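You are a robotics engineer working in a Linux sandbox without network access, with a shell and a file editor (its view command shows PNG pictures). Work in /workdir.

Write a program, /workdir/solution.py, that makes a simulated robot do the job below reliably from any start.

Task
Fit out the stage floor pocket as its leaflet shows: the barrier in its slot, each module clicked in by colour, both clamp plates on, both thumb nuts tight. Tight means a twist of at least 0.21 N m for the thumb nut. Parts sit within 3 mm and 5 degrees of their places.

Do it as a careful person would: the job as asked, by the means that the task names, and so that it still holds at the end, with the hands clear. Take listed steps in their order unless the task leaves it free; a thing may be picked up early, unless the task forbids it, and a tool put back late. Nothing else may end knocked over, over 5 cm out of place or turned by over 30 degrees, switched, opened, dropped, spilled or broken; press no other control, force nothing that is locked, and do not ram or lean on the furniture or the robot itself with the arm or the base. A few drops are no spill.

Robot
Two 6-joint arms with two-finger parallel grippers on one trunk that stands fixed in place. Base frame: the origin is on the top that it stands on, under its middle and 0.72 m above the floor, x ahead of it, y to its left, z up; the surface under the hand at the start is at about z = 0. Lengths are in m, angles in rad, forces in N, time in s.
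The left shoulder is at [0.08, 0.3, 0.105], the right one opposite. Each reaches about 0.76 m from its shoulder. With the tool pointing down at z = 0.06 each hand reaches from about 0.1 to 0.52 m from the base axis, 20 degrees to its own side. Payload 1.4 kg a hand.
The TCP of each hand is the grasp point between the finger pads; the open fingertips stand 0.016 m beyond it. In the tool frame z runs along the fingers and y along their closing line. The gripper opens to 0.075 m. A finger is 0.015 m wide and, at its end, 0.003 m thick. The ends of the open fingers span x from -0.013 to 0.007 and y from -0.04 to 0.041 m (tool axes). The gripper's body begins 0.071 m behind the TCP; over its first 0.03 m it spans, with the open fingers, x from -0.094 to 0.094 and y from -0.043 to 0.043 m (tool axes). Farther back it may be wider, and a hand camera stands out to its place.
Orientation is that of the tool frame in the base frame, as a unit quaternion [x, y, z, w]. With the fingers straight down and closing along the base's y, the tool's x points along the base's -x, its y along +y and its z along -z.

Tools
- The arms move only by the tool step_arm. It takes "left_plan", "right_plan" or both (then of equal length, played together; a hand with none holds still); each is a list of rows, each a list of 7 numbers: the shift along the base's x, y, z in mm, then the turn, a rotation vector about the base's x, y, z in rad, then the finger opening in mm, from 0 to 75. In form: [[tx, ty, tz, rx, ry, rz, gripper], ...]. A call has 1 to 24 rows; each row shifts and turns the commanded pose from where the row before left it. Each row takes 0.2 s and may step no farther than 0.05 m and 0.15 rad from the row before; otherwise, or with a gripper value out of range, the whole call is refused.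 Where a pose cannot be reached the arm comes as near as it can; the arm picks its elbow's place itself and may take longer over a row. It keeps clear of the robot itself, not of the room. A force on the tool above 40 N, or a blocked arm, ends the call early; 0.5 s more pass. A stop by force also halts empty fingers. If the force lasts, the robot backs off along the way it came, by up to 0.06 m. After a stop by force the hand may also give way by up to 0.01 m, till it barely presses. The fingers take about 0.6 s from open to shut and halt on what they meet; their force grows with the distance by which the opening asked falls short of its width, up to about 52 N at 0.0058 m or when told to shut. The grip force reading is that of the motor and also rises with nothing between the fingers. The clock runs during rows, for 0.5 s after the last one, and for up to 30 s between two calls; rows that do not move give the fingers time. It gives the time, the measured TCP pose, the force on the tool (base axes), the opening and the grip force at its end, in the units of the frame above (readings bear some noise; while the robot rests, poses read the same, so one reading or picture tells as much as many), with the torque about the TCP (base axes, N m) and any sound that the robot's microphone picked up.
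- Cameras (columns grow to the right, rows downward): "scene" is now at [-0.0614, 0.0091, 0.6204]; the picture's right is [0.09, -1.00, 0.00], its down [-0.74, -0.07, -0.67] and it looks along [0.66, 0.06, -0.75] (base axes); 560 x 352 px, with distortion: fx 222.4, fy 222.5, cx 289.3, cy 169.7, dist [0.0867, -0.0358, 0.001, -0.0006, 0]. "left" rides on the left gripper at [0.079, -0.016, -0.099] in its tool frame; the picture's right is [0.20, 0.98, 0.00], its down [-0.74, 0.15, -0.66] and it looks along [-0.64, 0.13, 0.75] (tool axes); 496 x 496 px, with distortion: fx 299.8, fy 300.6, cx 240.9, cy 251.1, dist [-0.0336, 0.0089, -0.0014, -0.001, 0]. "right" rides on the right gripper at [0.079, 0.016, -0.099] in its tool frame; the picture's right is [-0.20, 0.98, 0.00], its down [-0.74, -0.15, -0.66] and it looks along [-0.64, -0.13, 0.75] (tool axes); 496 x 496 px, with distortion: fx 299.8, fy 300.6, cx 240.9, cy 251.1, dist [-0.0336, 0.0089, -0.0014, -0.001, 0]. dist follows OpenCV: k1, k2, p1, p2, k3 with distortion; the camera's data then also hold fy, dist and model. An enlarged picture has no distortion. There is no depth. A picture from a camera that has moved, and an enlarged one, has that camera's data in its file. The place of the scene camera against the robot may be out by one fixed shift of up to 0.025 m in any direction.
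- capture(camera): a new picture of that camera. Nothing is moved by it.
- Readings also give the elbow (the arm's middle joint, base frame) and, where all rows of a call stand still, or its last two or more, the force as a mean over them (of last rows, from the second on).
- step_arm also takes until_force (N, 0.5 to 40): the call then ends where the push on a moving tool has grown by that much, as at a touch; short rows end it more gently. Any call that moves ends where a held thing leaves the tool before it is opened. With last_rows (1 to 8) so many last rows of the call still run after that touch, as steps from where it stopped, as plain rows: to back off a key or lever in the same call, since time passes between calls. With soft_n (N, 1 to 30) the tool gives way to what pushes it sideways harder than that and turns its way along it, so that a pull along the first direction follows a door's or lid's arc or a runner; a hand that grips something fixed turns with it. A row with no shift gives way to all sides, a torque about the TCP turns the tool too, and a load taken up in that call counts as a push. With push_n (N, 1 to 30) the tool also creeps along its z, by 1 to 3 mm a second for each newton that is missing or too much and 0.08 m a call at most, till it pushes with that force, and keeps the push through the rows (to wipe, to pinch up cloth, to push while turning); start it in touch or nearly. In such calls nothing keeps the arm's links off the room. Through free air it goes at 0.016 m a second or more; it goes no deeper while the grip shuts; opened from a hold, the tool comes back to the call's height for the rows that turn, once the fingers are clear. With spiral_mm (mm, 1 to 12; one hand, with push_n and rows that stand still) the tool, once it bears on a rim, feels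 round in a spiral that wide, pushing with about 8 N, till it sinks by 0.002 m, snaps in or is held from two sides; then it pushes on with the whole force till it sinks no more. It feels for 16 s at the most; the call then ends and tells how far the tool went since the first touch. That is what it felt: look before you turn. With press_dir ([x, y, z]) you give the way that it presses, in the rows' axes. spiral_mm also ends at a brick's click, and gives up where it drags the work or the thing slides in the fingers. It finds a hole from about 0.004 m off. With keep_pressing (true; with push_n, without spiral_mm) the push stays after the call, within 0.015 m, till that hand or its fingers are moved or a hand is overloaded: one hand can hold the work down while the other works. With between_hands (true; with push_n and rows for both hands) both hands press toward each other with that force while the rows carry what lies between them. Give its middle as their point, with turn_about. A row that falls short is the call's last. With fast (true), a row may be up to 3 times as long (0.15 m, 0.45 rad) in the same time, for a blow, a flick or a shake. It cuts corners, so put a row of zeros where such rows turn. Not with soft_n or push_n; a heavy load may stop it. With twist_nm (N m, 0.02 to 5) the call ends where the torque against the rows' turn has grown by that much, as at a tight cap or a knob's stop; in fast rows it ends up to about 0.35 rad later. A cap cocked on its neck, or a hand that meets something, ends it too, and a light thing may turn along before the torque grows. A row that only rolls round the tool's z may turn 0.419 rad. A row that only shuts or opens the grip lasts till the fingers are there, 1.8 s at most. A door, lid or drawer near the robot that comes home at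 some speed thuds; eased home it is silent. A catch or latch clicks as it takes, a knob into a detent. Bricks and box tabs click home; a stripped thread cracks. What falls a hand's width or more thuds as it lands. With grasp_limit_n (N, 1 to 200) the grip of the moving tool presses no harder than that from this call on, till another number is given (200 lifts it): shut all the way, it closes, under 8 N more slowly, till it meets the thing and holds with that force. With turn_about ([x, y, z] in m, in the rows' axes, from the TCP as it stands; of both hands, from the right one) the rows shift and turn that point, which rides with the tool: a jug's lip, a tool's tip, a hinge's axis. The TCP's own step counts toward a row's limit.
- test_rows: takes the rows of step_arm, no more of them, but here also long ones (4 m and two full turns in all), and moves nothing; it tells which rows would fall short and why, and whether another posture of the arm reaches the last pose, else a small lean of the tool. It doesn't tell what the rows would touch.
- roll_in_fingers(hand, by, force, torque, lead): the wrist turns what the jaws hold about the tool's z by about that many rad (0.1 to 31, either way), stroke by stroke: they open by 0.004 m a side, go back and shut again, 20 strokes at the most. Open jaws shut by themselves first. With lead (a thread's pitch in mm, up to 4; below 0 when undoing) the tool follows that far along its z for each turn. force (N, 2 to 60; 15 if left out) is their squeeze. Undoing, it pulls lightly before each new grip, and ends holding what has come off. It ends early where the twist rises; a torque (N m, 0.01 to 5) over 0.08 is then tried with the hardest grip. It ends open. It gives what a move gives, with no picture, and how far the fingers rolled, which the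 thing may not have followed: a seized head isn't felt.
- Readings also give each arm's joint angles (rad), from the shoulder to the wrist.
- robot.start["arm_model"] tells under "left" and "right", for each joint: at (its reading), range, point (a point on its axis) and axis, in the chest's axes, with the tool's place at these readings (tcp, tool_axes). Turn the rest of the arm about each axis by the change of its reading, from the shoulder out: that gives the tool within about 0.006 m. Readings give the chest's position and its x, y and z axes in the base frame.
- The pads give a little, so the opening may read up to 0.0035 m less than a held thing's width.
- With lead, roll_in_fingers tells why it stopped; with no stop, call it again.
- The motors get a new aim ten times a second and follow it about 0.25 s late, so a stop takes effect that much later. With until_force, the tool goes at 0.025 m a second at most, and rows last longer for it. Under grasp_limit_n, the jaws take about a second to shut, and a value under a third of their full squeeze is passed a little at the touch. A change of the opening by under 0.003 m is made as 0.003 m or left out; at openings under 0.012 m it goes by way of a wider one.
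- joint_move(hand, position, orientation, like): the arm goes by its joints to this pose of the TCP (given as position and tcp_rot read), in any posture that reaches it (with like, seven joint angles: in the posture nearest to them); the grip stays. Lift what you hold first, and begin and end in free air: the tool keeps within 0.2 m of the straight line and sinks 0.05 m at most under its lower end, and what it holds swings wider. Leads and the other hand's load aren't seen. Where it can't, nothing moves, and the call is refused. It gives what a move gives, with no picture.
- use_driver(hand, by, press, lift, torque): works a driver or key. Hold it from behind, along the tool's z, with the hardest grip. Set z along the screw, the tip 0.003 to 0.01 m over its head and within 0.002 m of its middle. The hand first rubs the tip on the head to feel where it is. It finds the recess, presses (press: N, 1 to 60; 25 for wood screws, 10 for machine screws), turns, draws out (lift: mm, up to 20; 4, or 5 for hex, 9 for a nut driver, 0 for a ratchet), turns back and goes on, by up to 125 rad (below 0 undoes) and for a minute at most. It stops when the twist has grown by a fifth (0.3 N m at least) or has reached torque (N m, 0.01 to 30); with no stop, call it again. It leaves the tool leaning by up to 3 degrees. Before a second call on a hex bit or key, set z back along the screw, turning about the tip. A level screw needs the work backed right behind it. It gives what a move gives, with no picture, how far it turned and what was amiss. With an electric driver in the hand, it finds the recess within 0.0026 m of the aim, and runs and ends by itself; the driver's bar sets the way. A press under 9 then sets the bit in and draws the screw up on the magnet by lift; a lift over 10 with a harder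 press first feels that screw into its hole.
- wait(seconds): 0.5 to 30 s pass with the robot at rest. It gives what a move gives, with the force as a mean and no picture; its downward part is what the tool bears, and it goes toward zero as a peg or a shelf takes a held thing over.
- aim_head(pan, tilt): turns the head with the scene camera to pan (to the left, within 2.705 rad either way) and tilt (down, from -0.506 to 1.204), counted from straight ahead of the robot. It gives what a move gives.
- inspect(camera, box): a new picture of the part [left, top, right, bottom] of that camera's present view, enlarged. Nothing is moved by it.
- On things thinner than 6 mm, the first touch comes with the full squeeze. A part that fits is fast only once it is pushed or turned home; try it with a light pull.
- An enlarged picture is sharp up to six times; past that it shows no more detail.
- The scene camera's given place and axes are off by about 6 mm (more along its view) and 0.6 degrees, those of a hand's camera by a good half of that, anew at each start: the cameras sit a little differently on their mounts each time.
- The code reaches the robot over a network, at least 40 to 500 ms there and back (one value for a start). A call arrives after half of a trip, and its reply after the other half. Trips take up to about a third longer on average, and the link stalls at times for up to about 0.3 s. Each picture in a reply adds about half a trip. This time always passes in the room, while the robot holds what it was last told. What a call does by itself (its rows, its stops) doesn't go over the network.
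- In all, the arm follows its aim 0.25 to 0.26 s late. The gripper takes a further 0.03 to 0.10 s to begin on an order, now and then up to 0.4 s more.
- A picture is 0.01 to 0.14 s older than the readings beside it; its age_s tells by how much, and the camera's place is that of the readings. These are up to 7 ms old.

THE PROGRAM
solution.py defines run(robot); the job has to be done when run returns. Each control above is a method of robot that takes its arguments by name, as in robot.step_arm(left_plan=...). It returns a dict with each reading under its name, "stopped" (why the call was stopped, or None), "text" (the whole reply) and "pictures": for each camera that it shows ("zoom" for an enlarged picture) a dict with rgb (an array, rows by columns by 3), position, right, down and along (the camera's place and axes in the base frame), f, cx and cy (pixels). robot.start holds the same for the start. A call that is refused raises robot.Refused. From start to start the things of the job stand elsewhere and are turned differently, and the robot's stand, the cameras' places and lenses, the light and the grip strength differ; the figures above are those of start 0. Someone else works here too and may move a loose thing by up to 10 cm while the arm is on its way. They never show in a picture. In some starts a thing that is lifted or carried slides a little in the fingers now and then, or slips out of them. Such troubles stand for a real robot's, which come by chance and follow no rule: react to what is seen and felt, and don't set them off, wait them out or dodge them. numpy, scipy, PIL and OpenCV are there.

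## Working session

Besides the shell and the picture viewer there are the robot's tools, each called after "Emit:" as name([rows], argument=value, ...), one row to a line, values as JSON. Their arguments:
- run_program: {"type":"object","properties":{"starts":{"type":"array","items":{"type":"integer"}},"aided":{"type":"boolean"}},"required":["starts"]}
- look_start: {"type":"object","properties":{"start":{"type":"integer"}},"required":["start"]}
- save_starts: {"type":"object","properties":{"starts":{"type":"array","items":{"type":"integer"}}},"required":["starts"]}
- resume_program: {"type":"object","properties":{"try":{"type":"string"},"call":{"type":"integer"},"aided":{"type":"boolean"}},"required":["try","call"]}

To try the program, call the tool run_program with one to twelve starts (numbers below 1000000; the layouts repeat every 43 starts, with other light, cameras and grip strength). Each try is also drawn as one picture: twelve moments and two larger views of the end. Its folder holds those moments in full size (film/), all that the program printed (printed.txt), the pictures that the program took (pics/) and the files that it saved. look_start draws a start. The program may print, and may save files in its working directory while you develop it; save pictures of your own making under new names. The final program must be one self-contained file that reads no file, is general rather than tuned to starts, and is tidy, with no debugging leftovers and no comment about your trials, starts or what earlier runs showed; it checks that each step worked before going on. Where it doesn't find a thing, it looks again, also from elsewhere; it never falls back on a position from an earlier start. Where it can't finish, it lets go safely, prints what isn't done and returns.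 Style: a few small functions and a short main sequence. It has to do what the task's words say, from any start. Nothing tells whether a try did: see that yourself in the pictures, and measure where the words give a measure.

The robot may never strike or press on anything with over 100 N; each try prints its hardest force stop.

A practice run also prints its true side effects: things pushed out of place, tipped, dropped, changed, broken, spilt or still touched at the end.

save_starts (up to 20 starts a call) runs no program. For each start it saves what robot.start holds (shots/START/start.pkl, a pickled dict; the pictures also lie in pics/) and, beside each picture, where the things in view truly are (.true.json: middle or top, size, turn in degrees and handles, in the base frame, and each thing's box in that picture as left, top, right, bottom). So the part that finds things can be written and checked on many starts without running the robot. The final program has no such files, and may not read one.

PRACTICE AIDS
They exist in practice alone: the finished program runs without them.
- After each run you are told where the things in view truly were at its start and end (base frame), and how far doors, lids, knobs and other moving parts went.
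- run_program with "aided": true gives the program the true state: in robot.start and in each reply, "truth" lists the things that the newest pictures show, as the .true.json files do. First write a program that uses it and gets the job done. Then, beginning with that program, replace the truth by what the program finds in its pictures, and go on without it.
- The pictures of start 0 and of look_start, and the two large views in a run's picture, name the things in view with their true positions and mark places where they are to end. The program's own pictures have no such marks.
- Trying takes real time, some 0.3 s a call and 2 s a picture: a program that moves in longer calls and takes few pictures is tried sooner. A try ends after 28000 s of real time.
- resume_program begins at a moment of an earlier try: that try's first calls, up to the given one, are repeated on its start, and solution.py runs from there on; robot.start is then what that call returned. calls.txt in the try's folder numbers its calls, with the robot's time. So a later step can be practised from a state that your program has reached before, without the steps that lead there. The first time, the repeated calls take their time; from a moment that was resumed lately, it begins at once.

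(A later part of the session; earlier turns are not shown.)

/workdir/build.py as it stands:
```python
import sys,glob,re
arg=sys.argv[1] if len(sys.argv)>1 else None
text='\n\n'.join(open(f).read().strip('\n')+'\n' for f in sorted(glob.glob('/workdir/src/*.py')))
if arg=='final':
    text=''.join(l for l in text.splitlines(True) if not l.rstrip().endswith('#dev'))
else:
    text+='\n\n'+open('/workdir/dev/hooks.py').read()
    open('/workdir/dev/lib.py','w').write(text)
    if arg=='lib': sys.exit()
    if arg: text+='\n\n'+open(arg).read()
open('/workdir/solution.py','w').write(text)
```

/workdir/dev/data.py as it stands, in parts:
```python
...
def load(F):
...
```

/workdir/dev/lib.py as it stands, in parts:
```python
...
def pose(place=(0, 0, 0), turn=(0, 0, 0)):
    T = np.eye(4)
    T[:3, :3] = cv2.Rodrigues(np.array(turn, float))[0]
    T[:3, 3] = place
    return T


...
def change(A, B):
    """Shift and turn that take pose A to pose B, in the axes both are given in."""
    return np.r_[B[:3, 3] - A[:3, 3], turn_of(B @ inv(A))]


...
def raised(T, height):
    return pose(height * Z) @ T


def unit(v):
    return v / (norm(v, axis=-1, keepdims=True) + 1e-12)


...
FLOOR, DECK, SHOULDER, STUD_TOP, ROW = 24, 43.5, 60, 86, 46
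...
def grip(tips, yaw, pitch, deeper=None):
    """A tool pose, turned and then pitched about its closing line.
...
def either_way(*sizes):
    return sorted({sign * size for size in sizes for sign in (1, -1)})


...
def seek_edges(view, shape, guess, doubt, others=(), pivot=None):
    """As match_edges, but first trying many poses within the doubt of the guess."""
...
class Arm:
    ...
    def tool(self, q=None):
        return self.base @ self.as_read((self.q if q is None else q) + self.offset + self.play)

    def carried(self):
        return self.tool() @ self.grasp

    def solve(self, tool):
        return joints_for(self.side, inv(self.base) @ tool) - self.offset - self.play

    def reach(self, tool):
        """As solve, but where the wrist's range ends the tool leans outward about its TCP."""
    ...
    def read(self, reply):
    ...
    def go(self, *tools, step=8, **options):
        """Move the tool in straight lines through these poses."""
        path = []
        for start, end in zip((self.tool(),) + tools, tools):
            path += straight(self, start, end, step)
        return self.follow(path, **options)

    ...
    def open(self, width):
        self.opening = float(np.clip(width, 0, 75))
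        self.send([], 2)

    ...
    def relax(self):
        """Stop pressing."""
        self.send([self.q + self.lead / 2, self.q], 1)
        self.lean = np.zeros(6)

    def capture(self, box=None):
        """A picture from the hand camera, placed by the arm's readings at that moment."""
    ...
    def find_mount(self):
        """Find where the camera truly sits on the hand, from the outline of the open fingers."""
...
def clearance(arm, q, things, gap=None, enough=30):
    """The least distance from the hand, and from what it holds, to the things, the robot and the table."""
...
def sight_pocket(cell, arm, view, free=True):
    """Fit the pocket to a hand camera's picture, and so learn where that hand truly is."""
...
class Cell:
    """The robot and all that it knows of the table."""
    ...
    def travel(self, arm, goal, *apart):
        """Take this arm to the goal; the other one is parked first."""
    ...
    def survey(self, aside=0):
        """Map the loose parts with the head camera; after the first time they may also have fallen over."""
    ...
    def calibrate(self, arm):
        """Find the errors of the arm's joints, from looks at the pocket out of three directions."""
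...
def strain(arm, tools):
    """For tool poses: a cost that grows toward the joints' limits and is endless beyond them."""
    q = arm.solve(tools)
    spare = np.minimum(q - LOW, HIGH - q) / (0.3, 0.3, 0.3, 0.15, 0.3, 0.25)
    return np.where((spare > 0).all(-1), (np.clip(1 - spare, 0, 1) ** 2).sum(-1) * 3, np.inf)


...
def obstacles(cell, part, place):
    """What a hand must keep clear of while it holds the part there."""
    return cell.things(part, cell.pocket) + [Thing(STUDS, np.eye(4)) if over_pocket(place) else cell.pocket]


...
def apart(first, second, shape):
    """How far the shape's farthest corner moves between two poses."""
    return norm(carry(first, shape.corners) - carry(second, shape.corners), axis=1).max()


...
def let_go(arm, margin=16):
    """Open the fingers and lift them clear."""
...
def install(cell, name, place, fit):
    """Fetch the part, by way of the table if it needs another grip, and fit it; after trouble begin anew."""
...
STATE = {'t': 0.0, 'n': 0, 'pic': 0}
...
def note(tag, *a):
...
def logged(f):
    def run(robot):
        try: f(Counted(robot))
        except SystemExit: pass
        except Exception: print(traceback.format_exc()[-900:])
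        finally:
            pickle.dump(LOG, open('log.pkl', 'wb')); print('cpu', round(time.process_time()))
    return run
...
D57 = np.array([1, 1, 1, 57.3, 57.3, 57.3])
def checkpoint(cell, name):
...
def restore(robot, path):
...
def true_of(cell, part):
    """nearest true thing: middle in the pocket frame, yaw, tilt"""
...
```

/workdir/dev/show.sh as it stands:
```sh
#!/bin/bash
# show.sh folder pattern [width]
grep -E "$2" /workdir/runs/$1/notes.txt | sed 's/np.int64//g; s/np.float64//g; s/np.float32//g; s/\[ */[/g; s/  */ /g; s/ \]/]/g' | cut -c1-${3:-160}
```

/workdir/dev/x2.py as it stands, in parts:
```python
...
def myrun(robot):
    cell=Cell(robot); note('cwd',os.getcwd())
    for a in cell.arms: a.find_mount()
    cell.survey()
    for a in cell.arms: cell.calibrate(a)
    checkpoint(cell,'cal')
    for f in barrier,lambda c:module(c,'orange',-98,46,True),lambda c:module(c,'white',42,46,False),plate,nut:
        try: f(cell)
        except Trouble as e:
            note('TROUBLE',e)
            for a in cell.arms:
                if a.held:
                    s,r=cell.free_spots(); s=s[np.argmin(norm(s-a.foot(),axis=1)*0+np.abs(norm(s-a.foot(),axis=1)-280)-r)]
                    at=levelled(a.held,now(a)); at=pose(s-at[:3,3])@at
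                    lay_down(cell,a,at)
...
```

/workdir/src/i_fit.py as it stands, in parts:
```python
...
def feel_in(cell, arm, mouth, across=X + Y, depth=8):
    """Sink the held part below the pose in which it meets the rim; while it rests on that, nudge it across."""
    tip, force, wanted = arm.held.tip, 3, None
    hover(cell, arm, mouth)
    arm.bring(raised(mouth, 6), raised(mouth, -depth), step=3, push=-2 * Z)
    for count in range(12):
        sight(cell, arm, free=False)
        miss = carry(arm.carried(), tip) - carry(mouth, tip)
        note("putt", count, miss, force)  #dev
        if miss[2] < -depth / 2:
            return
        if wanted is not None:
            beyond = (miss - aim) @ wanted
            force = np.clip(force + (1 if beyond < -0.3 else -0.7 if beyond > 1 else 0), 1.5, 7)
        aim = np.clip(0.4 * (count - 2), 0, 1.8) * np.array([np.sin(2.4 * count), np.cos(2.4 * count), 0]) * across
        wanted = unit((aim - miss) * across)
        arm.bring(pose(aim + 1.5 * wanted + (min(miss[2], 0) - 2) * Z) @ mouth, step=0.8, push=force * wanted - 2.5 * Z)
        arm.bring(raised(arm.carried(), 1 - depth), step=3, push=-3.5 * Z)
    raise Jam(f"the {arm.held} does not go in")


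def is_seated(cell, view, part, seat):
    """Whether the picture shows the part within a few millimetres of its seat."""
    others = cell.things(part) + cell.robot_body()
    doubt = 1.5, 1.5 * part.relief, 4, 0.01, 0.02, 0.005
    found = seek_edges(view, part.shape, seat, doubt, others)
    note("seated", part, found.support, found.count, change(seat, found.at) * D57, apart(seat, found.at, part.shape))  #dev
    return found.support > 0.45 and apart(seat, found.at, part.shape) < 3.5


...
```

```bash
cd /workdir && sed -n '/^514 /,/^590 /p' runs/015_start0/notes.txt | grep -E "sight|grasp|seated|spot|closed" | sed 's/\[ */[/g; s/  */ /g' | cut -d' ' -f1,2,4- | cut -c1-170; dev/show.sh 015_start0 "^(2[2-9]|[345][0-9]) .*(sight|from head)" | cut -d' ' -f1,4-
```

```text
514 p105 grasp dark plate 0.9220939 0.97959185 195 47.20 [1.96 0.27 -0.8 -0.13 0.1 -0.3 ] [2.54 0.3 -1.21 -0.31 0.04 -0.25]
519 p106 grasp dark plate 0.95800287 0.94970185 195 47.20 [0.18 0.06 -0.06 0. -0.04 0.01] [0.28 -0.07 0.12 -0.09 -0.23 -0.1 ]
519 p106 sight [-0.4 -52. 100.7 -0.2 -3.1 0.8] true [-0. -51. 103. 1. 3.]
521 p107 grasp dark plate 0.9467413 0.9591837 195 47.20 [0.19 0.01 -0.15 -0. -0.01 -0.02] [0.64 0.06 -0.57 -0.13 -0.02 0.01]
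521 p107 sight [1.1 -43.7 94.3 0.3 -0.2 -0.4] true [1. -43. 97. -0. 0.]
523 p108 sight [0.7 -46.6 71.6 -0.4 -0.2 0.6] true [1. -46. 75. 1. 0.]
525 p109 sight [0.7 -45.7 60.4 0. 0.3 0. ] true [1. -45. 64. -0. 0.]
529 p110 seated dark plate 0.7592211 166 [4.01 0.99 4.84 0.03 -1.72 0.16] 9.57
536 p111 spot dark plate 0.46141306 0.8678161 174 [-1.71 0.01 1.33 -0.25 0.3 0.08]
538 p112 spot dark plate 0.52798057 0.9382716 162 [-1.5 0.33 0.57 -0.23 0.17 -0.01]
540 p112 closed 47.60 48.00 51.90 [0.39 -0.36 -0.58 -0.06 -0.03 -0.07]
542 p113 grasp dark plate 0.9688604 0.96892625 192 47.60 [-0.37 -0.29 0.46 -0.01 -0.07 -0.21] [-0.39 -0.29 0.47 -0.01 -0.07 -0.22]
548 p114 grasp dark plate 0.9700555 0.97456163 192 47.60 [-0.01 -0.02 -0.06 0. 0.03 0.01] [0.03 -0.03 -0.14 0.01 0.07 0. ]
548 p114 sight [-1.2 -45.2 112.3 -0.3 -0. -0.4] true [-0. -45. 115. -0. 0.]
550 p115 grasp dark plate 0.9799109 0.9798297 192 47.60 [0.01 -0.02 -0.04 -0. 0.01 -0.01] [0.03 -0.02 -0.06 -0.09 0.02 0.01]
550 p115 sight [-0.6 -45. 94.7 0.1 -0.3 -0.1] true [-0. -44. 98. -0. 0.]
552 p116 sight [-2.4 -47.5 86.4 0.1 -0.1 0.4] true [-2. -47. 90. -0. 0.]
555 p117 sight [-1.7 -47.6 72.2 -0.4 0.3 0.1] true [-1. -47. 75. -0. 0.]
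557 p118 sight [-1.4 -47.2 60.6 -0.2 0.2 0.1] true [-1. -47. 64. -0. 0.]
561 p119 seated dark plate 0.64523584 180 [-2.38 -0.52 6.34 -0.36 2.97 -0.25] 13.16
564 p120 spot dark plate 0.47999254 0.9254658 161 [0.42 -0.56 1.37 -0.36 0.3 -0.22]
566 p121 spot dark plate 0.4909228 0.9268293 164 [0.32 -0.62 1.2 -0.46 0.23 -0.02]
568 p121 closed 47.60 48.00 52.00 [-0.89 -0.31 -0.76 0.11 -0.06 0.23]
570 p122 grasp dark plate 0.95811516 0.9631579 191 47.60 [-0. -0.32 0.38 0.09 -0.03 0.3 ] [0.03 -0.35 0.31 0.12 -0. 0.29]
576 p123 grasp dark plate 0.96825397 0.962963 189 47.60 [-0.03 -0.03 0.02 0. 0. -0.01] [-0.05 -0.04 0.02 0.14 0.01 -0.04]
576 p123 sight [0.1 -45.2 112.9 -0.3 -0. 0.1] true [1. -45. 116. -0. 0.]
578 p124 grasp dark plate 0.9890809 0.98915124 190 47.60 [0.02 -0. -0.03 -0. 0.01 -0.01] [0.05 -0.01 -0.07 -0.02 0.02 -0.01]
578 p124 sight [0. -45.4 94.1 0. -0.1 0. ] true [1. -45. 97. -0. 0.]
580 p125 sight [-1.6 -46.6 77.5 0. 0.1 0. ] true [-1. -46. 81. -0. 0.]
582 p126 sight [-1. -47.1 60.2 -0.2 -0.1 0. ] true [-1. -47. 64. -0. 0.]
586 p127 seated dark plate 0.6162169 182 [-2.7 -0.6 6.64 -0.29 3.19 -0.23] 13.97
589 p128 spot dark plate 0.48257768 0.93167704 161 [0.09 -1.33 1.53 -0.34 0.39 -0.05]
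591 p129 spot dark plate 0.51701874 0.95757574 165 [0.06 -1.34 1.24 -0.37 0.22 -0.04]
593 p129 closed 47.60 48.00 51.90 [-0. 1.19 -0.52 -0.04 0.24 0.06]
595 p130 grasp dark plate 0.96886617 0.9689069 191 47.60 [-0.51 -0.31 0.15 -0.02 -0.02 0.04] [-0.54 -0.3 0.2 -0.24 -0.03 0.09]
601 p131 grasp dark plate 0.9424084 0.9424084 191 47.60 [0.03 0.02 -0.11 0. 0.06 0.03] [0.05 0.01 -0.15 -0.2 0.08 0.09]
601 p131 sight [-1.2 -45.7 110.6 -0.7 0.3 0.2] true [-1. -45. 114. -0. 0.]
603 p132 grasp dark plate 0.9853518 0.98531896 191 47.60 [-0.01 -0. -0.02 -0. 0. 0. ] [-0.04 0.01 0.01 -0.23 -0.01 0.05]
603 p132 sight [-1.3 -45.6 95. 0.2 -0.2 0.2] true [-1. -45. 98. -0. 1.]
605 p133 sight [-1.9 -47. 76.6 -0.3 0.2 0.1] true [-1. -46. 80. -0. 0.]
607 p134 sight [-1.3 -47.3 60.8 -0.1 0.2 0.1] true [-1. -47. 64. -0. 1.]
611 p135 seated dark plate 0.67777777 180 [-2.08 -0.56 5.83 -0.3 2.64 -0.28] 11.90
614 p136 spot dark plate 0.4747358 0.9254658 161 [-0.87 0.1 1.66 -0.33 0.45 0.16]
616 p137 spot dark plate 0.49743867 0.9207317 164 [-0.78 0.24 1.17 -0.39 0.21 -0.11]
618 p137 closed 47.60 48.00 51.50 [1.26 0.35 0.12 0.29 -0.14 -0.24]
620 p138 grasp dark plate 0.97354496 0.97354496 189 47.60 [-0.26 -0.3 0.51 -0. -0.02 -0.14] [-0.28 -0.3 0.54 -0.06 -0.03 -0.13]
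626 p139 grasp dark plate 0.9826308 0.9826673 189 47.60 [0.01 -0. -0.09 -0. 0.05 0. ] [0.06 -0.02 -0.2 0.06 0.1 -0.01]
626 p139 sight [-0.3 -45.6 111.9 -0.2 0.1 0.1] true [-0. -45. 115. -0. 0.]
628 p140 grasp dark plate 0.98941797 0.98941797 189 47.60 [0.04 -0.01 -0.05 -0. 0.01 -0.01] [0.07 -0.02 -0.11 -0.01 0.04 -0.02]
628 p140 sight [-0. -45.4 92.9 0. -0.1 0. ] true [1. -45. 96. -0. 0.]
630 p141 sight [-1.8 -47.6 76.2 -0.3 0.1 -0.1] true [-1. -47. 79. -0. 0.]
632 p142 sight [-1.9 -47.3 60.8 -0.3 0. -0.1] true [-1. -47. 64. -0. 0.]
636 p143 seated dark plate 0.67955804 181 [-2.64 -0.55 6.68 -0.12 2.94 -0.38] 13.41
639 p144 spot dark plate 0.53389144 0.9101796 167 [1. -0.26 0.92 -0.09 0.22 0.01]
641 p145 spot dark plate 0.5540904 0.9517713 168 [0.58 -0.43 1.36 -0.36 0.28 0.04]
643 p145 closed 47.60 48.00 51.70 [0.25 0.54 0.26 0.16 -0.28 0.32]
645 p146 grasp dark plate 0.9581728 0.96372706 185 47.60 [-1.27 -0.35 0.32 0.08 -0.22 0.2 ] [-1.28 -0.36 0.31 0.31 -0.21 0.2 ]
651 p147 grasp dark plate 0.9534762 0.9535082 185 47.60 [-0.03 -0.01 0.02 0. 0. 0. ] [-0.04 -0.02 0.01 0.13 0.01 -0. ]
651 p147 sight [1.9 -46.9 111.7 0.3 -0.2 0.1] true [2. -46. 115. -0. 0.]
653 p148 grasp dark plate 0.95260924 0.96260667 185 47.60 [0. -0. -0.01 0. 0.01 0. ] [0.06 -0.02 -0.09 0.28 0.03 0.01]
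653 p148 sight [1.4 -46.7 95.9 0.1 -0. -0.3] true [2. -46. 99. -0. 0.]
655 p149 sight [-0.6 -46.6 74.6 -0.7 0.1 -0.1] true [-0. -46. 77. -0. 1.]
657 p150 sight [-0.9 -46.5 59.7 -0.4 0. -0. ] true [-1. -47. 64. -0. 0.]
661 p151 seated dark plate 0.9375 160 [-1.4 -1.08 1.46 -0.46 0.35 0.02] 3.01
666 p152 spot purple nut 0.9404887 1.0 76 [-0.32 -0.99 0.01 0.17 -0.06 -0.02]
668 p153 spot purple nut 0.83545077 0.92105263 76 [-0.35 -1.12 0.08 0.25 -0.25 0.31]
670 p153 closed 30.00 29.00 52.60 [0.11 0.22 -0.44 0.19 -0.03 0.09]
672 p154 grasp purple nut 0.7645634 0.83609587 76 30.00 [-0.43 -0.1 -0.15 0.06 -0.15 0. ] [-0.95 -0.13 0.38 -0.25 1.45 -0.16]
675 p155 grasp purple nut 0.74666667 0.8684211 75 30.00 [-0.16 0.01 -0.09 0. 0.02 -0. ] [-1.21 0.08 1.34 -0.27 1.27 -0.04]
675 p155 sight [-4.4 47.5 112.3 -0.6 1.6 -30.2] true [-5. 47. 122. -31. 1.]
677 p156 grasp purple nut 0.92 0.90104634 75 30.00 [0.01 -0.01 0.02 0. 0. 0. ] [-0.18 0. 0.26 -0.06 0.03 -0.04]
677 p156 sight [-0.2 47. 87.8 -1. 0.1 -29.9] true [-1. 46. 98. -30. 1.]
679 p157 sight [-0.6 45.2 84.2 0.5 -0.5 -29.6] true [-2. 44. 95. -30. 1.]
682 p158 sight [0.8 47.3 74.9 0.1 -0.4 -29.6] true [-1. 46. 86. -30. 1.]
684 p159 sight [1.6 47.5 73. 0.3 -0.4 -29.7] true [0. 46. 84. -30. 0.]
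23 from head 1.0 211 [-0.66 0.12 -0.44 0.16 -0.13 0.01]
23 sight [12.2 -3. 59.4 -9.6 0.2 179.4] true [10. -3. 81. -0. 6.]
26 from head 0.9951456 206 [0.21 0.1 -0.44 0.14 -0.02 0.02]
26 sight [6.9 0.4 53.4 9.5 -0.2 -179.7] true [5. 0. 75. -0. 6.]
30 from head 0.99029124 206 [0.02 0.1 -0.17 0.14 0.16 0.02]
30 sight [6.6 1.5 53.6 9.6 1.5 -179.] true [4. 0. 76. 1. 6.]
34 from head 1.0 207 [-0.13 0.09 -0.19 0.13 0.2 0.01]
34 sight [6.5 1.4 52.9 9. 1.3 -179.1] true [4. 0. 75. 1. 6.]
38 from head 1.0 203 [-0.9 0.08 -1.25 0.11 1.52 0.01]
38 sight [6.7 1.2 50.1 6.7 1.5 -179.4] true [5. 0. 72. -0. 4.]
42 from head 1.0 205 [-1.03 0.06 -1.19 0.08 1.81 0.01]
42 sight [6.3 0.7 49.8 6.4 1.7 -179.2] true [5. -1. 72. 1. 4.]
46 from head 0.9951456 206 [-0.55 0.06 -0.44 0.08 0.82 0.01]
46 sight [5.5 -0.3 51.3 7.7 1.2 -178.7] true [4. -1. 73. 1. 5.]
50 from head 0.964539 141 [0.06 -0.01 -0.1 -0.01 0.05 0.01]
50 sight [5.1 0.6 34.5 -8.9 2. 179.3] true [3. 0. 57. -0. 6.]
55 from head 1.0 119 [-0.2 -0. -0.33 -0. 0.39 0.]
55 sight [-0.6 1.5 22.8 0. -0.2 -179.9] true [-1. 1. 45. -0. 1.]
```

```bash
cd /workdir && head -3 runs/015_start0/calls.txt | cut -c1-150; tail -2 runs/015_start0/calls.txt | cut -c1-150; wc -l runs/015_start0/calls.txt; grep -A12 "^675 " runs/015_start0/notes.txt | grep plan; dev/show.sh 015_start0 "plan purple"; ls runs/015_start0/pics | tail -1; python3 - <<'EOF'
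def sub(f,a,b,n=1):
    t=open(f).read(); assert a in t,(f,a); open(f,'w').write(t.replace(a,b,n))
sub('src/i_fit.py','''    doubt = 1.5, 1.5 * part.relief, 4, 0.01, 0.02, 0.005
    found = seek_edges(view, part.shape, seat, doubt, others)
    note("seated", part, found.support, found.count, change(seat, found.at) * D57, apart(seat, found.at, part.shape))  #dev
    return found.support > 0.45 and apart(seat, found.at, part.shape) < 3.5
''','''    tries = [seek_edges(view, part.shape, seat, doubt, others)
             for doubt in ((0.7, 0.7, 0.5, 0.002, 0.002, 0.004), (1.5, 1.5 * part.relief, 5, 0.01, 0.03, 0.005))]
    found = tries[int(tries[1].support > tries[0].support + 0.08)]
    note("seated", part, tries[0].support, tries[1].support, found.count, change(seat, found.at) * D57, apart(seat, found.at, part.shape))  #dev
    return found.support > 0.5 and apart(seat, found.at, part.shape) < 4
''')
sub('src/i_fit.py','''    tip, force, wanted = arm.held.tip, 3, None
''','''    tip, force, short = arm.held.tip, 3.2, None
''')
sub('src/i_fit.py','''        if wanted is not None:
            beyond = (miss - aim) @ wanted
            force = np.clip(force + (1 if beyond < -0.3 else -0.7 if beyond > 1 else 0), 1.5, 7)
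''','''        if short is not None:
            left = (aim - miss) @ wanted
            force = np.clip(force + (1.2 if left > min(short - 0.6, 0.4) else -0.7 if left < -1.2 else 0), 1.5, 7)
''')
sub('src/i_fit.py','''        wanted = unit((aim - miss) * across)
''','''        wanted, short = unit((aim - miss) * across), norm((aim - miss) * across)
''')
EOF
```

```text
1 1.1 s aim_head
2 1.2 s capture
3 2.5 s capture
729 944.4 s step_arm
730 944.4 s capture
730 runs/015_start0/calls.txt
663 p151 917s plan purple nut 47 0:24:0.5+3.4
783_left.png
```

```bash
cd /workdir && cat > dev/n1.py <<'EOF'
def plan_stroke(cell, arm, nut):
    others = obstacles(cell, nut, nut.at)
    level = pose((0, np.sign(nut.at[1, 3]) * ROW, 0), np.arctan2(nut.at[1, 0], nut.at[0, 0]) * Z)
    strokes = [(abs(pitch) / 5 + 900 / sweep, np.array([level @ grip((0, 0, 74.5), first - angle, pitch) for angle in np.arange(0, sweep + 1, 20 / 3)]))
               for sweep in (180, 120, 60) for first in range(0, 360, 60) for pitch in either_way(0, 8, 16, 24, 32)]
    costs = [cost + strain(arm, stroke).max() for cost, stroke in strokes]
    for k in np.argsort(costs)[:np.isfinite(costs).sum()]:
        if all(clearance(arm, arm.solve(tool), others, 48, 5) > 1.5 for tool in strokes[k][1][::3]):
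            note('stroke',k,costs[k],len(strokes[k][1]),strokes[k][1][0])
            return strokes[k][1]
def myrun(robot):
    STATE['n']=730
    cell=restore(robot,'/workdir/runs/015_start0/cp_onstud.pkl')
    arm=[a for a in cell.arms if a.held][0]; nut=arm.held
    at=arm.carried(); let_go(arm,20); nut.at=at
    stroke=plan_stroke(cell,arm,nut); arm.opening=50
    cell.travel(arm,arm.reach(raised(stroke[0],30)))
    sight_pocket(cell,arm,arm.capture())
    arm.go(stroke[0])
    for k in range(30):
        arm.open(0); m0=arm.moment[2]; e0=change(stroke[0],arm.tool())*D57; gap=arm.gap
        done=arm.go(*stroke[1:],step=30,twist_nm=0.6,push=-(4 if k<2 else 0.)*Z)
        e1=change(stroke[-1],arm.tool())*D57; m1=arm.moment[2]; f=arm.force
        arm.capture()
        note('STROKE',k,done,gap,arm.gap,e0[[0,1,2,5]].round(1),e1[[0,1,2,5]].round(1),m0,m1,f.round(),true_of(cell,nut))
        if not done:
            checkpoint(cell,'stop%d'%k)
            if k>3: break
        arm.relax(); arm.open(50); arm.go(*stroke[::-1],step=30) if done else arm.go(stroke[0],step=17)
        if k==8: checkpoint(cell,'mid')
run=logged(myrun)
EOF
python3 build.py dev/n1.py
```

```text
(no output)
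```

Emit:
resume_program(try="015_start0", call=730, aided=true)

```text
start 0: the program ran to its end; ended at 779 s after 1 calls; force stops 0; side effects: none; picture: runs/016_start0/film.png
truly, at the start (base frame, m): red barrier middle [0.245, 0.191, 0.027], turned -102.0 degrees; clamp plate middle [0.433, 0.407, 0.02], turned -95.0 degrees; clamp plate middle [0.461, -0.213, 0.02], turned -90.0 degrees; red audio module middle [0.177, -0.195, 0.017], turned -16.0 degrees; blue audio module middle [0.14, 0.238, 0.017], turned -103.0 degrees; yellow audio module middle [0.221, 0.343, 0.023], turned -49.0 degrees; green audio module middle [0.223, -0.058, 0.017], turned -171.0 degrees; orange power module middle [0.314, 0.319, 0.023], turned -128.0 degrees; white power module middle [0.272, -0.128, 0.017], turned 121.0 degrees; white power module middle [0.356, 0.392, 0.023], turned -74.0 degrees; orange power module middle [0.334, -0.099, 0.023], turned -100.0 degrees; thumb nut middle [0.286, -0.287, 0.009], turned -169.0 degrees; batten rest middle [0.461, -0.213, 0.008], turned -90.0 degrees; batten rest middle [0.433, 0.407, 0.008], turned -95.0 degrees; slotted block middle [0.245, 0.191, 0.01], turned -102.0 degrees; floor pocket middle [0.38, 0.1, 0.043], turned -90.0 degrees
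truly, at the end (base frame, m): red barrier middle [0.288, 0.18, 0.002], turned -104.0 degrees; clamp plate middle [0.433, 0.407, 0.02], turned -95.0 degrees; clamp plate middle [0.461, -0.213, 0.02], turned -90.0 degrees; red audio module middle [0.21, -0.275, 0.017], turned -11.0 degrees; blue audio module middle [0.14, 0.238, 0.017], turned -103.0 degrees; yellow audio module middle [0.221, 0.343, 0.023], turned -49.0 degrees; green audio module middle [0.223, -0.058, 0.017], turned -171.0 degrees; orange power module middle [0.314, 0.319, 0.023], turned -128.0 degrees; white power module middle [0.272, -0.128, 0.017], turned 121.0 degrees; white power module middle [0.356, 0.392, 0.023], turned -74.0 degrees; orange power module middle [0.334, -0.099, 0.023], turned -100.0 degrees; thumb nut middle [0.253, 0.472, 0.009], turned 85.0 degrees; thumb nut middle [0.286, -0.287, 0.009], turned -169.0 degrees; slotted block middle [0.245, 0.191, 0.01], turned -102.0 degrees; batten rest middle [0.433, 0.407, 0.008], turned -95.0 degrees; floor pocket middle [0.398, 0.069, 0.043], turned -90.0 degrees
Traceback (most recent call last):
  File "solution.py", line 1700, in run
    try: f(Counted(robot))
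         ~^^^^^^^^^^^^^^^^
  File "solution.py", line 1767, in myrun
    at=arm.carried(); let_go(arm,20); nut.at=at
                      ~~~~~~^^^^^^^^
  File "solution.py", line 1418, in let_go
    arm.relax()
    ~~~~~~~~~^^
  File "solution.py", line 791, in relax
    self.send([self.q + self.lead / 2, self.q], 1)
    ~~~~~~~~~^^^^^^^^^^^^^^^^^^^^^^^^^^^^^^^^^^^^^
  File "solution.py", line 733, in send
    self.lose()
    ~~~~~~~~~^^
  File "solution.py", line 748, in lose
    raise Trouble(f"the {part} has slipped out of the fingers")
<run_path>.Trouble: the purple nut has slipped out of the fingers

cpu 1
```

```bash
cd /workdir; dev/show.sh 016_start0 "troke|STROKE|reply|CHECK" 220
```

```text
grep: /workdir/runs/016_start0/notes.txt: No such file or directory
```

```bash
cd /workdir && ls runs/016_start0 runs/016_start0/film | head -40; sed -n '44,75p' runs/016_start0/calls.txt | tr '\n' ';'; echo; sed -n '44,75p' runs/015_start0/calls.txt | tr '\n' ';'
```

```text
runs/016_start0:
calls.txt
film
film.png
log.pkl
pics
printed.txt
solution.py

runs/016_start0/film:
00_77s.png
01_104s.png
02_124s.png
03_159s.png
04_200s.png
05_249s.png
06_292s.png
07_370s.png
08_460s.png
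09_567s.png
10_662s.png
11_779s.png
44 75.2 s step_arm;45 76.6 s step_arm;46 76.7 s capture;47 76.8 s test_rows;48 82.2 s step_arm;49 85.8 s step_arm;50 85.8 s test_rows;51 91.6 s step_arm;52 94.1 s step_arm;53 94.2 s capture;54 96.4 s step_arm;55 96.5 s capture;56 98.3 s step_arm;57 99.5 s step_arm;58 101.5 s step_arm;59 101.5 s capture;60 101.7 s test_rows;61 101.8 s test_rows;62 101.8 s test_rows;63 101.9 s test_rows;64 104.1 s step_arm;65 104.2 s capture;66 104.6 s inspect;67 106.3 s step_arm;68 106.4 s capture;69 106.8 s inspect;70 109.4 s step_arm;71 109.5 s capture;72 109.8 s inspect;73 111.9 s step_arm;74 113.2 s step_arm;75 113.3 s capture;
44 75.2 s step_arm;45 76.6 s step_arm;46 76.7 s capture;47 76.8 s test_rows;48 82.2 s step_arm;49 85.8 s step_arm;50 85.8 s test_rows;51 91.6 s step_arm;52 94.1 s step_arm;53 94.2 s capture;54 96.4 s step_arm;55 96.5 s capture;56 98.3 s step_arm;57 99.5 s step_arm;58 101.5 s step_arm;59 101.5 s capture;60 101.7 s test_rows;61 101.8 s test_rows;62 101.8 s test_rows;63 101.9 s test_rows;64 105.5 s step_arm;65 105.5 s capture;66 106.0 s inspect;67 107.7 s step_arm;68 107.7 s capture;69 108.2 s inspect;70 110.8 s step_arm;71 110.8 s capture;72 111.1 s inspect;73 113.2 s step_arm;74 114.6 s step_arm;75 114.7 s capture;
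```

View /workdir/runs/016_start0/film.png

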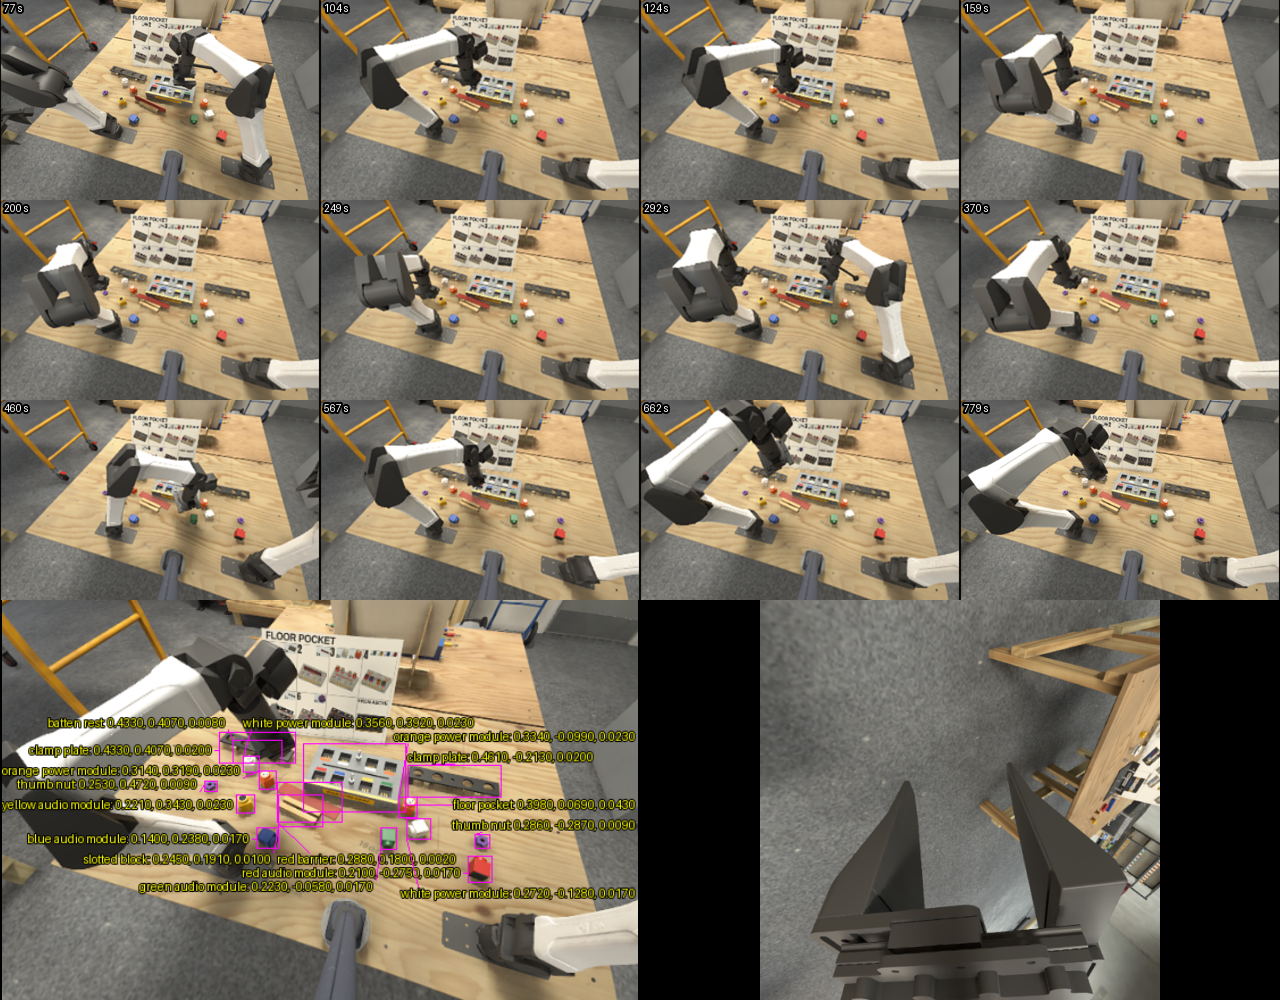

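```bash
cd /workdir
dev/show.sh 015_start0 "red module" 130 | head -12; python3 - <<'EOF'
t=open('/workdir/dev/n1.py').read()
a=t.index("    STATE['n']=730"); b=t.index("    at=arm.carried()")
t=t[:a]+'''    cell=Cell(robot)
    for a in cell.arms: a.find_mount()
    cell.survey()
    for a in cell.arms: cell.calibrate(a)
    y=ROW if cell.base[0,3]<-50 or cell.base[0,3]>50 else -ROW
    up=[p for p in cell.parts if isinstance(p,Module) and p.at is not None and p.at[2,2]>.9][0]
    install(cell,str(up),(np.sign(up.at[0,3])*98,y,FLOOR),fit_module)
    install(cell,'dark plate',(0,y,SHOULDER),fit_plate)
    try: install(cell,'purple nut',(0,y,SHOULDER+7),fit_nut)
    except SystemExit: pass
    arm=[a for a in cell.arms if a.held][0]; nut=arm.held
'''+t[b:]
open('/workdir/dev/n1.py','w').write(t)
EOF
python3 build.py dev/n1.py
```

```text
212 p54 355s plan red module 26 1:49:6.3+1.9 0:17:1.1+0.7
216 p55 363s spot red module 0.8698219 0.9062692 164 [-0.17 -7.08 2.07 -0.89 -0.72 0.66]
218 p56 365s spot red module 0.66574264 0.83102196 99 [0.65 0.38 -1.04 0.84 -0.05 0.04]
222 p57 371s grasp red module 0.90697676 0.89534885 86 33.10 [-0.12 0.42 -0.13 -0.09 -0.1 0.14] [-0.64 0.54 0.18 -0.43 -1.26 0.23]
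227 p58 378s grasp red module 0.88372093 0.8267717 86 33.10 [0.07 -0.02 -0.1 -0. 0. 0.] [-1.06 0.2 0.03 -1.14 -3.85 -0.59]
231 p58 385s plan red module 3 0:2:0.0+0.5
239 p59 405s spot red module 0.69655776 0.9592744 145 [1.63 2.44 -0.31 0.06 0.09 0.56]
241 p60 408s spot red module 0.7616415 0.9461078 167 [1.28 2.38 -0.36 0.44 0.04 0.58]
245 p61 414s grasp red module 0.9236641 0.71875 131 33.10 [0.16 -0.51 -0.23 0.12 -0.07 -0.09] [-0.24 -0.45 2.14 1.14 3.94 0.58]
251 p62 418s grasp red module 0.92031044 0.89312977 131 33.10 [0.16 -0.03 0.04 0.01 0.04 -0.] [0.3 -0.09 0.02 0.09 0.29 -0.03]
253 p63 420s grasp red module 0.92499626 0.9236641 131 33.10 [0.17 -0.05 0.02 0.01 0.05 -0.01] [0.36 -0.18 -0.14 0.2 0.19 -0.31]
261 p64 433s DONE red module [-98. -46. 47. -1. 0.]
```

Emit:
run_program(starts=[0,3], aided=true)

```text
start 0: the program ran to its end; ended at 224 s after 228 calls; force stops 0; side effects: none; picture: runs/017_start0/film.png
truly, at the start (base frame, m): red barrier middle [0.245, 0.191, 0.027], turned -102.0 degrees; clamp plate middle [0.433, 0.407, 0.02], turned -95.0 degrees; clamp plate middle [0.461, -0.213, 0.02], turned -90.0 degrees; red audio module middle [0.177, -0.195, 0.017], turned -16.0 degrees; blue audio module middle [0.14, 0.238, 0.017], turned -103.0 degrees; yellow audio module middle [0.221, 0.343, 0.023], turned -49.0 degrees; green audio module middle [0.223, -0.058, 0.017], turned -171.0 degrees; orange power module middle [0.314, 0.319, 0.023], turned -128.0 degrees; white power module middle [0.272, -0.128, 0.017], turned 121.0 degrees; white power module middle [0.356, 0.392, 0.023], turned -74.0 degrees; orange power module middle [0.334, -0.099, 0.023], turned -100.0 degrees; thumb nut middle [0.286, -0.287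, 0.009], turned -169.0 degrees; batten rest middle [0.461, -0.213, 0.008], turned -90.0 degrees; batten rest middle [0.433, 0.407, 0.008], turned -95.0 degrees; slotted block middle [0.245, 0.191, 0.01], turned -102.0 degrees; floor pocket middle [0.38, 0.1, 0.043], turned -90.0 degrees
truly, at the end (base frame, m): red barrier middle [0.245, 0.191, 0.027], turned -102.0 degrees; clamp plate middle [0.4, 0.113, 0.061], turned 93.0 degrees; clamp plate middle [0.461, -0.213, 0.02], turned -90.0 degrees; red audio module middle [0.177, -0.195, 0.017], turned -16.0 degrees; blue audio module middle [0.14, 0.238, 0.017], turned -103.0 degrees; green audio module middle [0.223, -0.058, 0.017], turned -171.0 degrees; orange power module middle [0.426, 0.198, 0.047], turned 0.0 degrees; white power module middle [0.272, -0.128, 0.017], turned 121.0 degrees; orange power module middle [0.334, -0.099, 0.023], turned -100.0 degrees; thumb nut middle [0.253, 0.472, 0.009], turned 85.0 degrees; thumb nut middle [0.286, -0.287, 0.009], turned -169.0 degrees; floor pocket middle [0.38, 0.1, 0.043], turned -90.0 degrees; slotted block middle [0.245, 0.191, 0.01], turned -102.0 degrees; floor pocket leaflet middle [0.645, 0.222, 0.133], turned -84.0 degrees; batten rest middle [0.433, 0.407, 0.008], turned -95.0 degrees; batten rest middle [0.461, -0.213, 0.008], turned -90.0 degrees
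Trying again: the arm was stopped on its way.
Trying again: the arm was stopped on its way.
Trying again: no grip gets the dark plate to its seat.
Trying again: no grip gets the dark plate to its seat.
Trying again: no grip gets the dark plate to its seat.
Trying again: no grip gets the dark plate to its seat.
Trying again: no grip gets the dark plate to its seat.
Trying again: no grip gets the dark plate to its seat.
Trying again: no grip gets the dark plate to its seat.
Trying again: no grip gets the dark plate to its seat.
Trying again: no grip gets the dark plate to its seat.
Trying again: no grip gets the dark plate to its seat.
Traceback (most recent call last):
  File "solution.py", line 1700, in run
    try: f(Counted(robot))
         ~^^^^^^^^^^^^^^^^
  File "solution.py", line 1771, in myrun
    install(cell,'dark plate',(0,y,SHOULDER),fit_plate)
    ~~~~~~~^^^^^^^^^^^^^^^^^^^^^^^^^^^^^^^^^^^^^^^^^^^^
  File "solution.py", line 1638, in install
    raise Trouble(f"the {name} could not be fitted")
<run_path>.Trouble: the dark plate could not be fitted

cpu 61

start 3: the program ran to its end; ended at 509 s after 248 calls; force stops 0; side effects: fp nut2 is still touched; picture: runs/017_start3/film.png
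truly, at the start (base frame, m): red barrier middle [0.209, -0.01, 0.027], turned -78.0 degrees; clamp plate middle [0.468, 0.277, 0.02], turned -89.0 degrees; clamp plate middle [0.433, -0.325, 0.02], turned -89.0 degrees; red audio module middle [0.303, -0.297, 0.017], turned 69.0 degrees; blue audio module middle [0.21, 0.161, 0.017], turned 37.0 degrees; yellow audio module middle [0.23, 0.31, 0.023], turned -61.0 degrees; green audio module middle [0.196, -0.198, 0.017], turned -58.0 degrees; orange power module middle [0.26, 0.229, 0.017], turned 5.0 degrees; white power module middle [0.367, -0.286, 0.023], turned -78.0 degrees; white power module middle [0.328, 0.259, 0.017], turned -103.0 degrees; orange power module middle [0.366, -0.187, 0.017], turned -118.0 degrees; thumb nut middle [0.25, 0.374, 0.009], turned 119.0 degrees; thumb nut middle [0.191, -0.353, 0.009], turned 124.0 degrees; batten rest middle [0.433, -0.325, 0.008], turned -89.0 degrees; batten rest middle [0.468, 0.277, 0.008], turned -89.0 degrees; floor pocket middle [0.38, 0.0, 0.043], turned -90.0 degrees
truly, at the end (base frame, m): red barrier middle [0.209, -0.01, 0.027], turned -78.0 degrees; clamp plate middle [0.334, 0.001, 0.064], turned -90.0 degrees; clamp plate middle [0.433, -0.325, 0.02], turned -89.0 degrees; red audio module middle [0.303, -0.297, 0.017], turned 69.0 degrees; blue audio module middle [0.21, 0.161, 0.017], turned 37.0 degrees; yellow audio module middle [0.23, 0.31, 0.023], turned -61.0 degrees; green audio module middle [0.196, -0.198, 0.017], turned -58.0 degrees; orange power module middle [0.26, 0.229, 0.017], turned 5.0 degrees; white power module middle [0.334, -0.098, 0.047], turned -90.0 degrees; white power module middle [0.328, 0.259, 0.017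], turned -103.0 degrees; orange power module middle [0.366, -0.187, 0.017], turned -118.0 degrees; thumb nut middle [0.25, 0.374, 0.009], turned 119.0 degrees; thumb nut middle [0.334, 0.0, 0.076], turned -139.0 degrees; floor pocket middle [0.38, 0.0, 0.043], turned -90.0 degrees; slotted block middle [0.209, -0.01, 0.01], turned -78.0 degrees; floor pocket leaflet middle [0.644, -0.039, 0.133], turned -100.0 degrees
cpu 26
```

```bash
cd /workdir; for s in 0 3; do dev/show.sh 017_start$s "troke|STROKE|reply|CHECK|TROUBLE|DONE" 220; done
```

```text
75 p25 126s DONE orange module [-98. 46. 47. 0. 1.]
93 p28 158s reply left None ['left hand out of reach, approached as far as the arm can: row 7 (row 7: joint 4 at its end (1 is at the shoulder); short by 0.007 m and 0.035 rad)']
93 p28 158s TROUBLE the arm was stopped on its way
105 p28 179s reply left None ['left hand out of reach, approached as far as the arm can: row 13 (row 13: joint 4 at its end (1 is at the shoulder); short by 0.005 m and 0.087 rad)']
105 p28 179s TROUBLE the arm was stopped on its way
120 p29 180s TROUBLE no grip gets the dark plate to its seat
132 p29 180s TROUBLE no grip gets the dark plate to its seat
144 p29 180s TROUBLE no grip gets the dark plate to its seat
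156 p29 180s TROUBLE no grip gets the dark plate to its seat
168 p29 180s TROUBLE no grip gets the dark plate to its seat
180 p29 180s TROUBLE no grip gets the dark plate to its seat
192 p29 180s TROUBLE no grip gets the dark plate to its seat
204 p29 180s TROUBLE no grip gets the dark plate to its seat
216 p29 180s TROUBLE no grip gets the dark plate to its seat
228 p29 180s TROUBLE no grip gets the dark plate to its seat
71 p23 136s DONE white module [98. -46. 47. -0. 1.]
104 p32 195s DONE dark plate [-1. -46. 64. -0. 0.]
139 p39 240s CHECKPOINT onstud
142 p39 247s stroke 50 7.82 28 [1.9 -44.9 91.3 171.6 45.6 -12.]
153 p41 264s STROKE 0 True 29.70 29.70 [0. 0.9 0.3 0.1] [4.4 2.1 -1.5 0.5] -0.08 0.11 [-3. 3. 7.] [-0. -46. 83. -30. 0.]
161 p42 286s STROKE 1 True 29.70 29.90 [2.1 0.5 -7.4 0.1] [1.9 -0.1 -9.5 1.] -0.06 0.10 [-3. 4. 1.] [-0. -46. 83. -28. 0.]
169 p43 308s STROKE 2 True 29.90 29.90 [1.1 0.3 -3. 0.7] [2. 0. -4.4 1.] -0.06 0.08 [-4. 5. -1.] [-0. -46. 82. -28. 0.]
170 p43 309s reply right None ['right hand out of reach, approached as far as the arm can: row 2 (row 2: joint 4 at its end (1 is at the shoulder); short by 0.004 m and 0.035 rad)']
177 p44 328s STROKE 3 True 29.70 29.70 [-0.2 -1.4 2.1 -0.2] [3.1 0.3 0.4 0.9] -0.07 0.08 [-5. 5. 2.] [-0. -46. 81. -25. 0.]
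185 p45 348s STROKE 4 True 29.70 29.70 [-1.9 -2.3 1.2 1.2] [4.8 1.6 -0.5 0.9] -0.09 0.12 [-5. 5. 1.] [-0. -46. 81. -23. 0.]
193 p46 368s STROKE 5 True 29.50 29.70 [0.3 -1. -1. 0.9] [3. 1.1 -2.4 0.9] -0.07 0.09 [-5. 6. 1.] [-0. -46. 80. -22. 0.]
201 p47 389s STROKE 6 True 29.50 29.50 [0.4 -0.5 1.4 0.8] [2.8 0.8 -0.6 1.] -0.07 0.07 [-4. 5. 1.] [-0. -46. 79. -20. 0.]
209 p48 410s STROKE 7 True 29.30 29.50 [-0.9 -1.2 0.2 0.6] [3.1 0.8 -1.4 1.1] -0.10 0.11 [-2. 4. 1.] [-0. -46. 79. -19. 0.]
217 p49 430s STROKE 8 True 29.30 29.30 [-0.1 -1. -1.2 0.9] [2.7 0.9 -2.7 0.9] -0.06 0.10 [-4. 4. 0.] [-0. -46. 78. -16. 0.]
218 p49 432s reply right None ['right hand out of reach, approached as far as the arm can: row 2 (row 2: joint 4 at its end (1 is at the shoulder); short by 0.005 m and 0.035 rad)']
221 p49 441s CHECKPOINT mid
225 p50 450s STROKE 9 True 28.80 28.80 [0.2 -1.5 2.6 0.1] [2.9 0.8 1.3 1.] -0.14 0.09 [-7. 4. 2.] [-0. -46. 78. -14. 0.]
233 p51 470s STROKE 10 True 28.80 29.00 [-1.2 -1.7 -0.6 0.9] [3.7 0.9 -2.1 1.] -0.12 0.10 [-2. 2. -0.] [-0. -46. 77. -14. 0.]
241 p52 491s STROKE 11 True 29.00 29.00 [0.3 -1. 0.5 0.9] [2.9 0.2 -0.9 1.] -0.06 0.09 [-3. 3. -0.] [-0. -46. 76. -14. 0.]
247 p52 508s reply right stopped in row 8 (right hand): the torque grew by the amount asked; the commanded pose is now the measured one ['stopped in row 8 (right hand): the torque grew by the amount asked; the commanded 
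248 p53 508s STROKE 12 False 29.00 29.00 [0.5 -0.7 -0.4 1.] [5.1 2.4 -0.6 144.7] -0.12 -0.07 [-1. 1. 0.] [-0. -46. 76. 41. 0.]
248 p53 508s CHECKPOINT stop12
```

```bash
cd /workdir && sed -n '/^85 /,/^121 /p' runs/017_start0/notes.txt | sed 's/\[ */[/g; s/  */ /g' | cut -c1-130 | head -30; sed -n '88,108p' runs/017_start0/calls.txt | tr '\n' ';'; python3 - <<'EOF'
import pickle,numpy as np
np.set_printoptions(precision=3,suppress=True)
for F in '017_start0','017_start3':
    L=[e for e in pickle.load(open(f'/workdir/runs/{F}/log.pkl','rb')) if e[0]=='call']
    for k,e in enumerate(L):
        if 'out of reach' in e[7]: print(F,'start',e[2],'aim',e[3],'end',e[4],e[5],'prev aim',L[k-1][3])
    print('max q4',max(e[4][3] for e in L))
EOF
```

```text
85 p27 142s closed 47.60 48.00 52.00 [1.65 0.5 -4.25 -0.35 -0.06 -0.23]
87 p28 144s grasp dark plate 0.59740055 0.8951194 145 47.60 [-0.84 -0.04 0.31 0.01 -0.01 0.1 ] [-3.07 -0.17 -0.65 0.24 -0.02 0.14]
90 p28 144s route left 20 900 190
93 p28 158s reply left None ['left hand out of reach, approached as far as the arm can: row 7 (row 7: joint 4 at its end (1 is at 
93 p28 158s TROUBLE the arm was stopped on its way
102 p28 170s plan dark plate 2 0:8:0.4+1.9
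103 p28 170s route left 20 900 0
105 p28 179s reply left None ['left hand out of reach, approached as far as the arm can: row 13 (row 13: joint 4 at its end (1 is 
105 p28 179s TROUBLE the arm was stopped on its way
105 p28 179s plan dark plate 2 0:8:0.4+1.9
106 p28 179s route left 20 900 0
108 p29 180s pocket left 0.8412862 323 [0.63 0.42 0.34 -0.71 0.23 0.34]
108 p29 180s detect 0.35000694 [0.36, 0.15]
108 p29 180s spot dark plate 0.35000694 0.36895618 184 [16.24 -25.64 0.92 0.01 0.71 2.38]
120 p29 180s TROUBLE no grip gets the dark plate to its seat
132 p29 180s TROUBLE no grip gets the dark plate to its seat
144 p29 180s TROUBLE no grip gets the dark plate to its seat
156 p29 180s TROUBLE no grip gets the dark plate to its seat
168 p29 180s TROUBLE no grip gets the dark plate to its seat
180 p29 180s TROUBLE no grip gets the dark plate to its seat
192 p29 180s TROUBLE no grip gets the dark plate to its seat
204 p29 180s TROUBLE no grip gets the dark plate to its seat
216 p29 180s TROUBLE no grip gets the dark plate to its seat
228 p29 180s TROUBLE no grip gets the dark plate to its seat
88 144.8 s test_rows;89 144.9 s test_rows;90 145.0 s test_rows;91 150.4 s step_arm;92 155.8 s step_arm;93 157.7 s step_arm;94 158.9 s step_arm;95 159.8 s step_arm;96 161.5 s step_arm;97 162.4 s step_arm;98 164.0 s step_arm;99 165.0 s step_arm;100 166.6 s step_arm;101 167.8 s step_arm;102 169.7 s step_arm;103 169.8 s test_rows;104 175.4 s step_arm;105 178.6 s step_arm;106 178.6 s test_rows;107 180.3 s step_arm;108 180.3 s capture;017_start0 start [-0.091  0.466  1.556  1.184  1.734 -1.734] aim [0.293 0.462 1.313 1.356 1.354 1.9  ] end [0.266 0.454 1.101 1.522 1.316 1.869] 59 prev aim [0.293 0.462 1.313 1.356 1.354 1.9  ]
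017_start0 start [0.261 0.359 1.185 1.45  1.279 1.874] aim [ 0.476  0.578  0.996  1.497  1.365 -1.079] end [ 0.459  0.553  0.992  1.517  1.339 -0.899] 39 prev aim [ 0.476  0.578  0.996  1.497  1.365 -1.079]
max q4 1.5217224097686526
017_start3 start [0.777 0.609 1.145 1.506 1.714 1.771] aim [0.777 0.609 1.145 1.506 1.714 1.771] end [0.778 0.61  1.145 1.505 1.716 1.773] 3 prev aim [0.771 0.541 1.225 1.465 1.691 1.801]
017_start3 start [0.773 0.606 1.143 1.509 1.713 1.769] aim [0.773 0.606 1.143 1.509 1.713 1.769] end [0.774 0.608 1.142 1.508 1.714 1.772] 3 prev aim [0.771 0.541 1.225 1.465 1.691 1.801]
max q4 1.516866786642411
```

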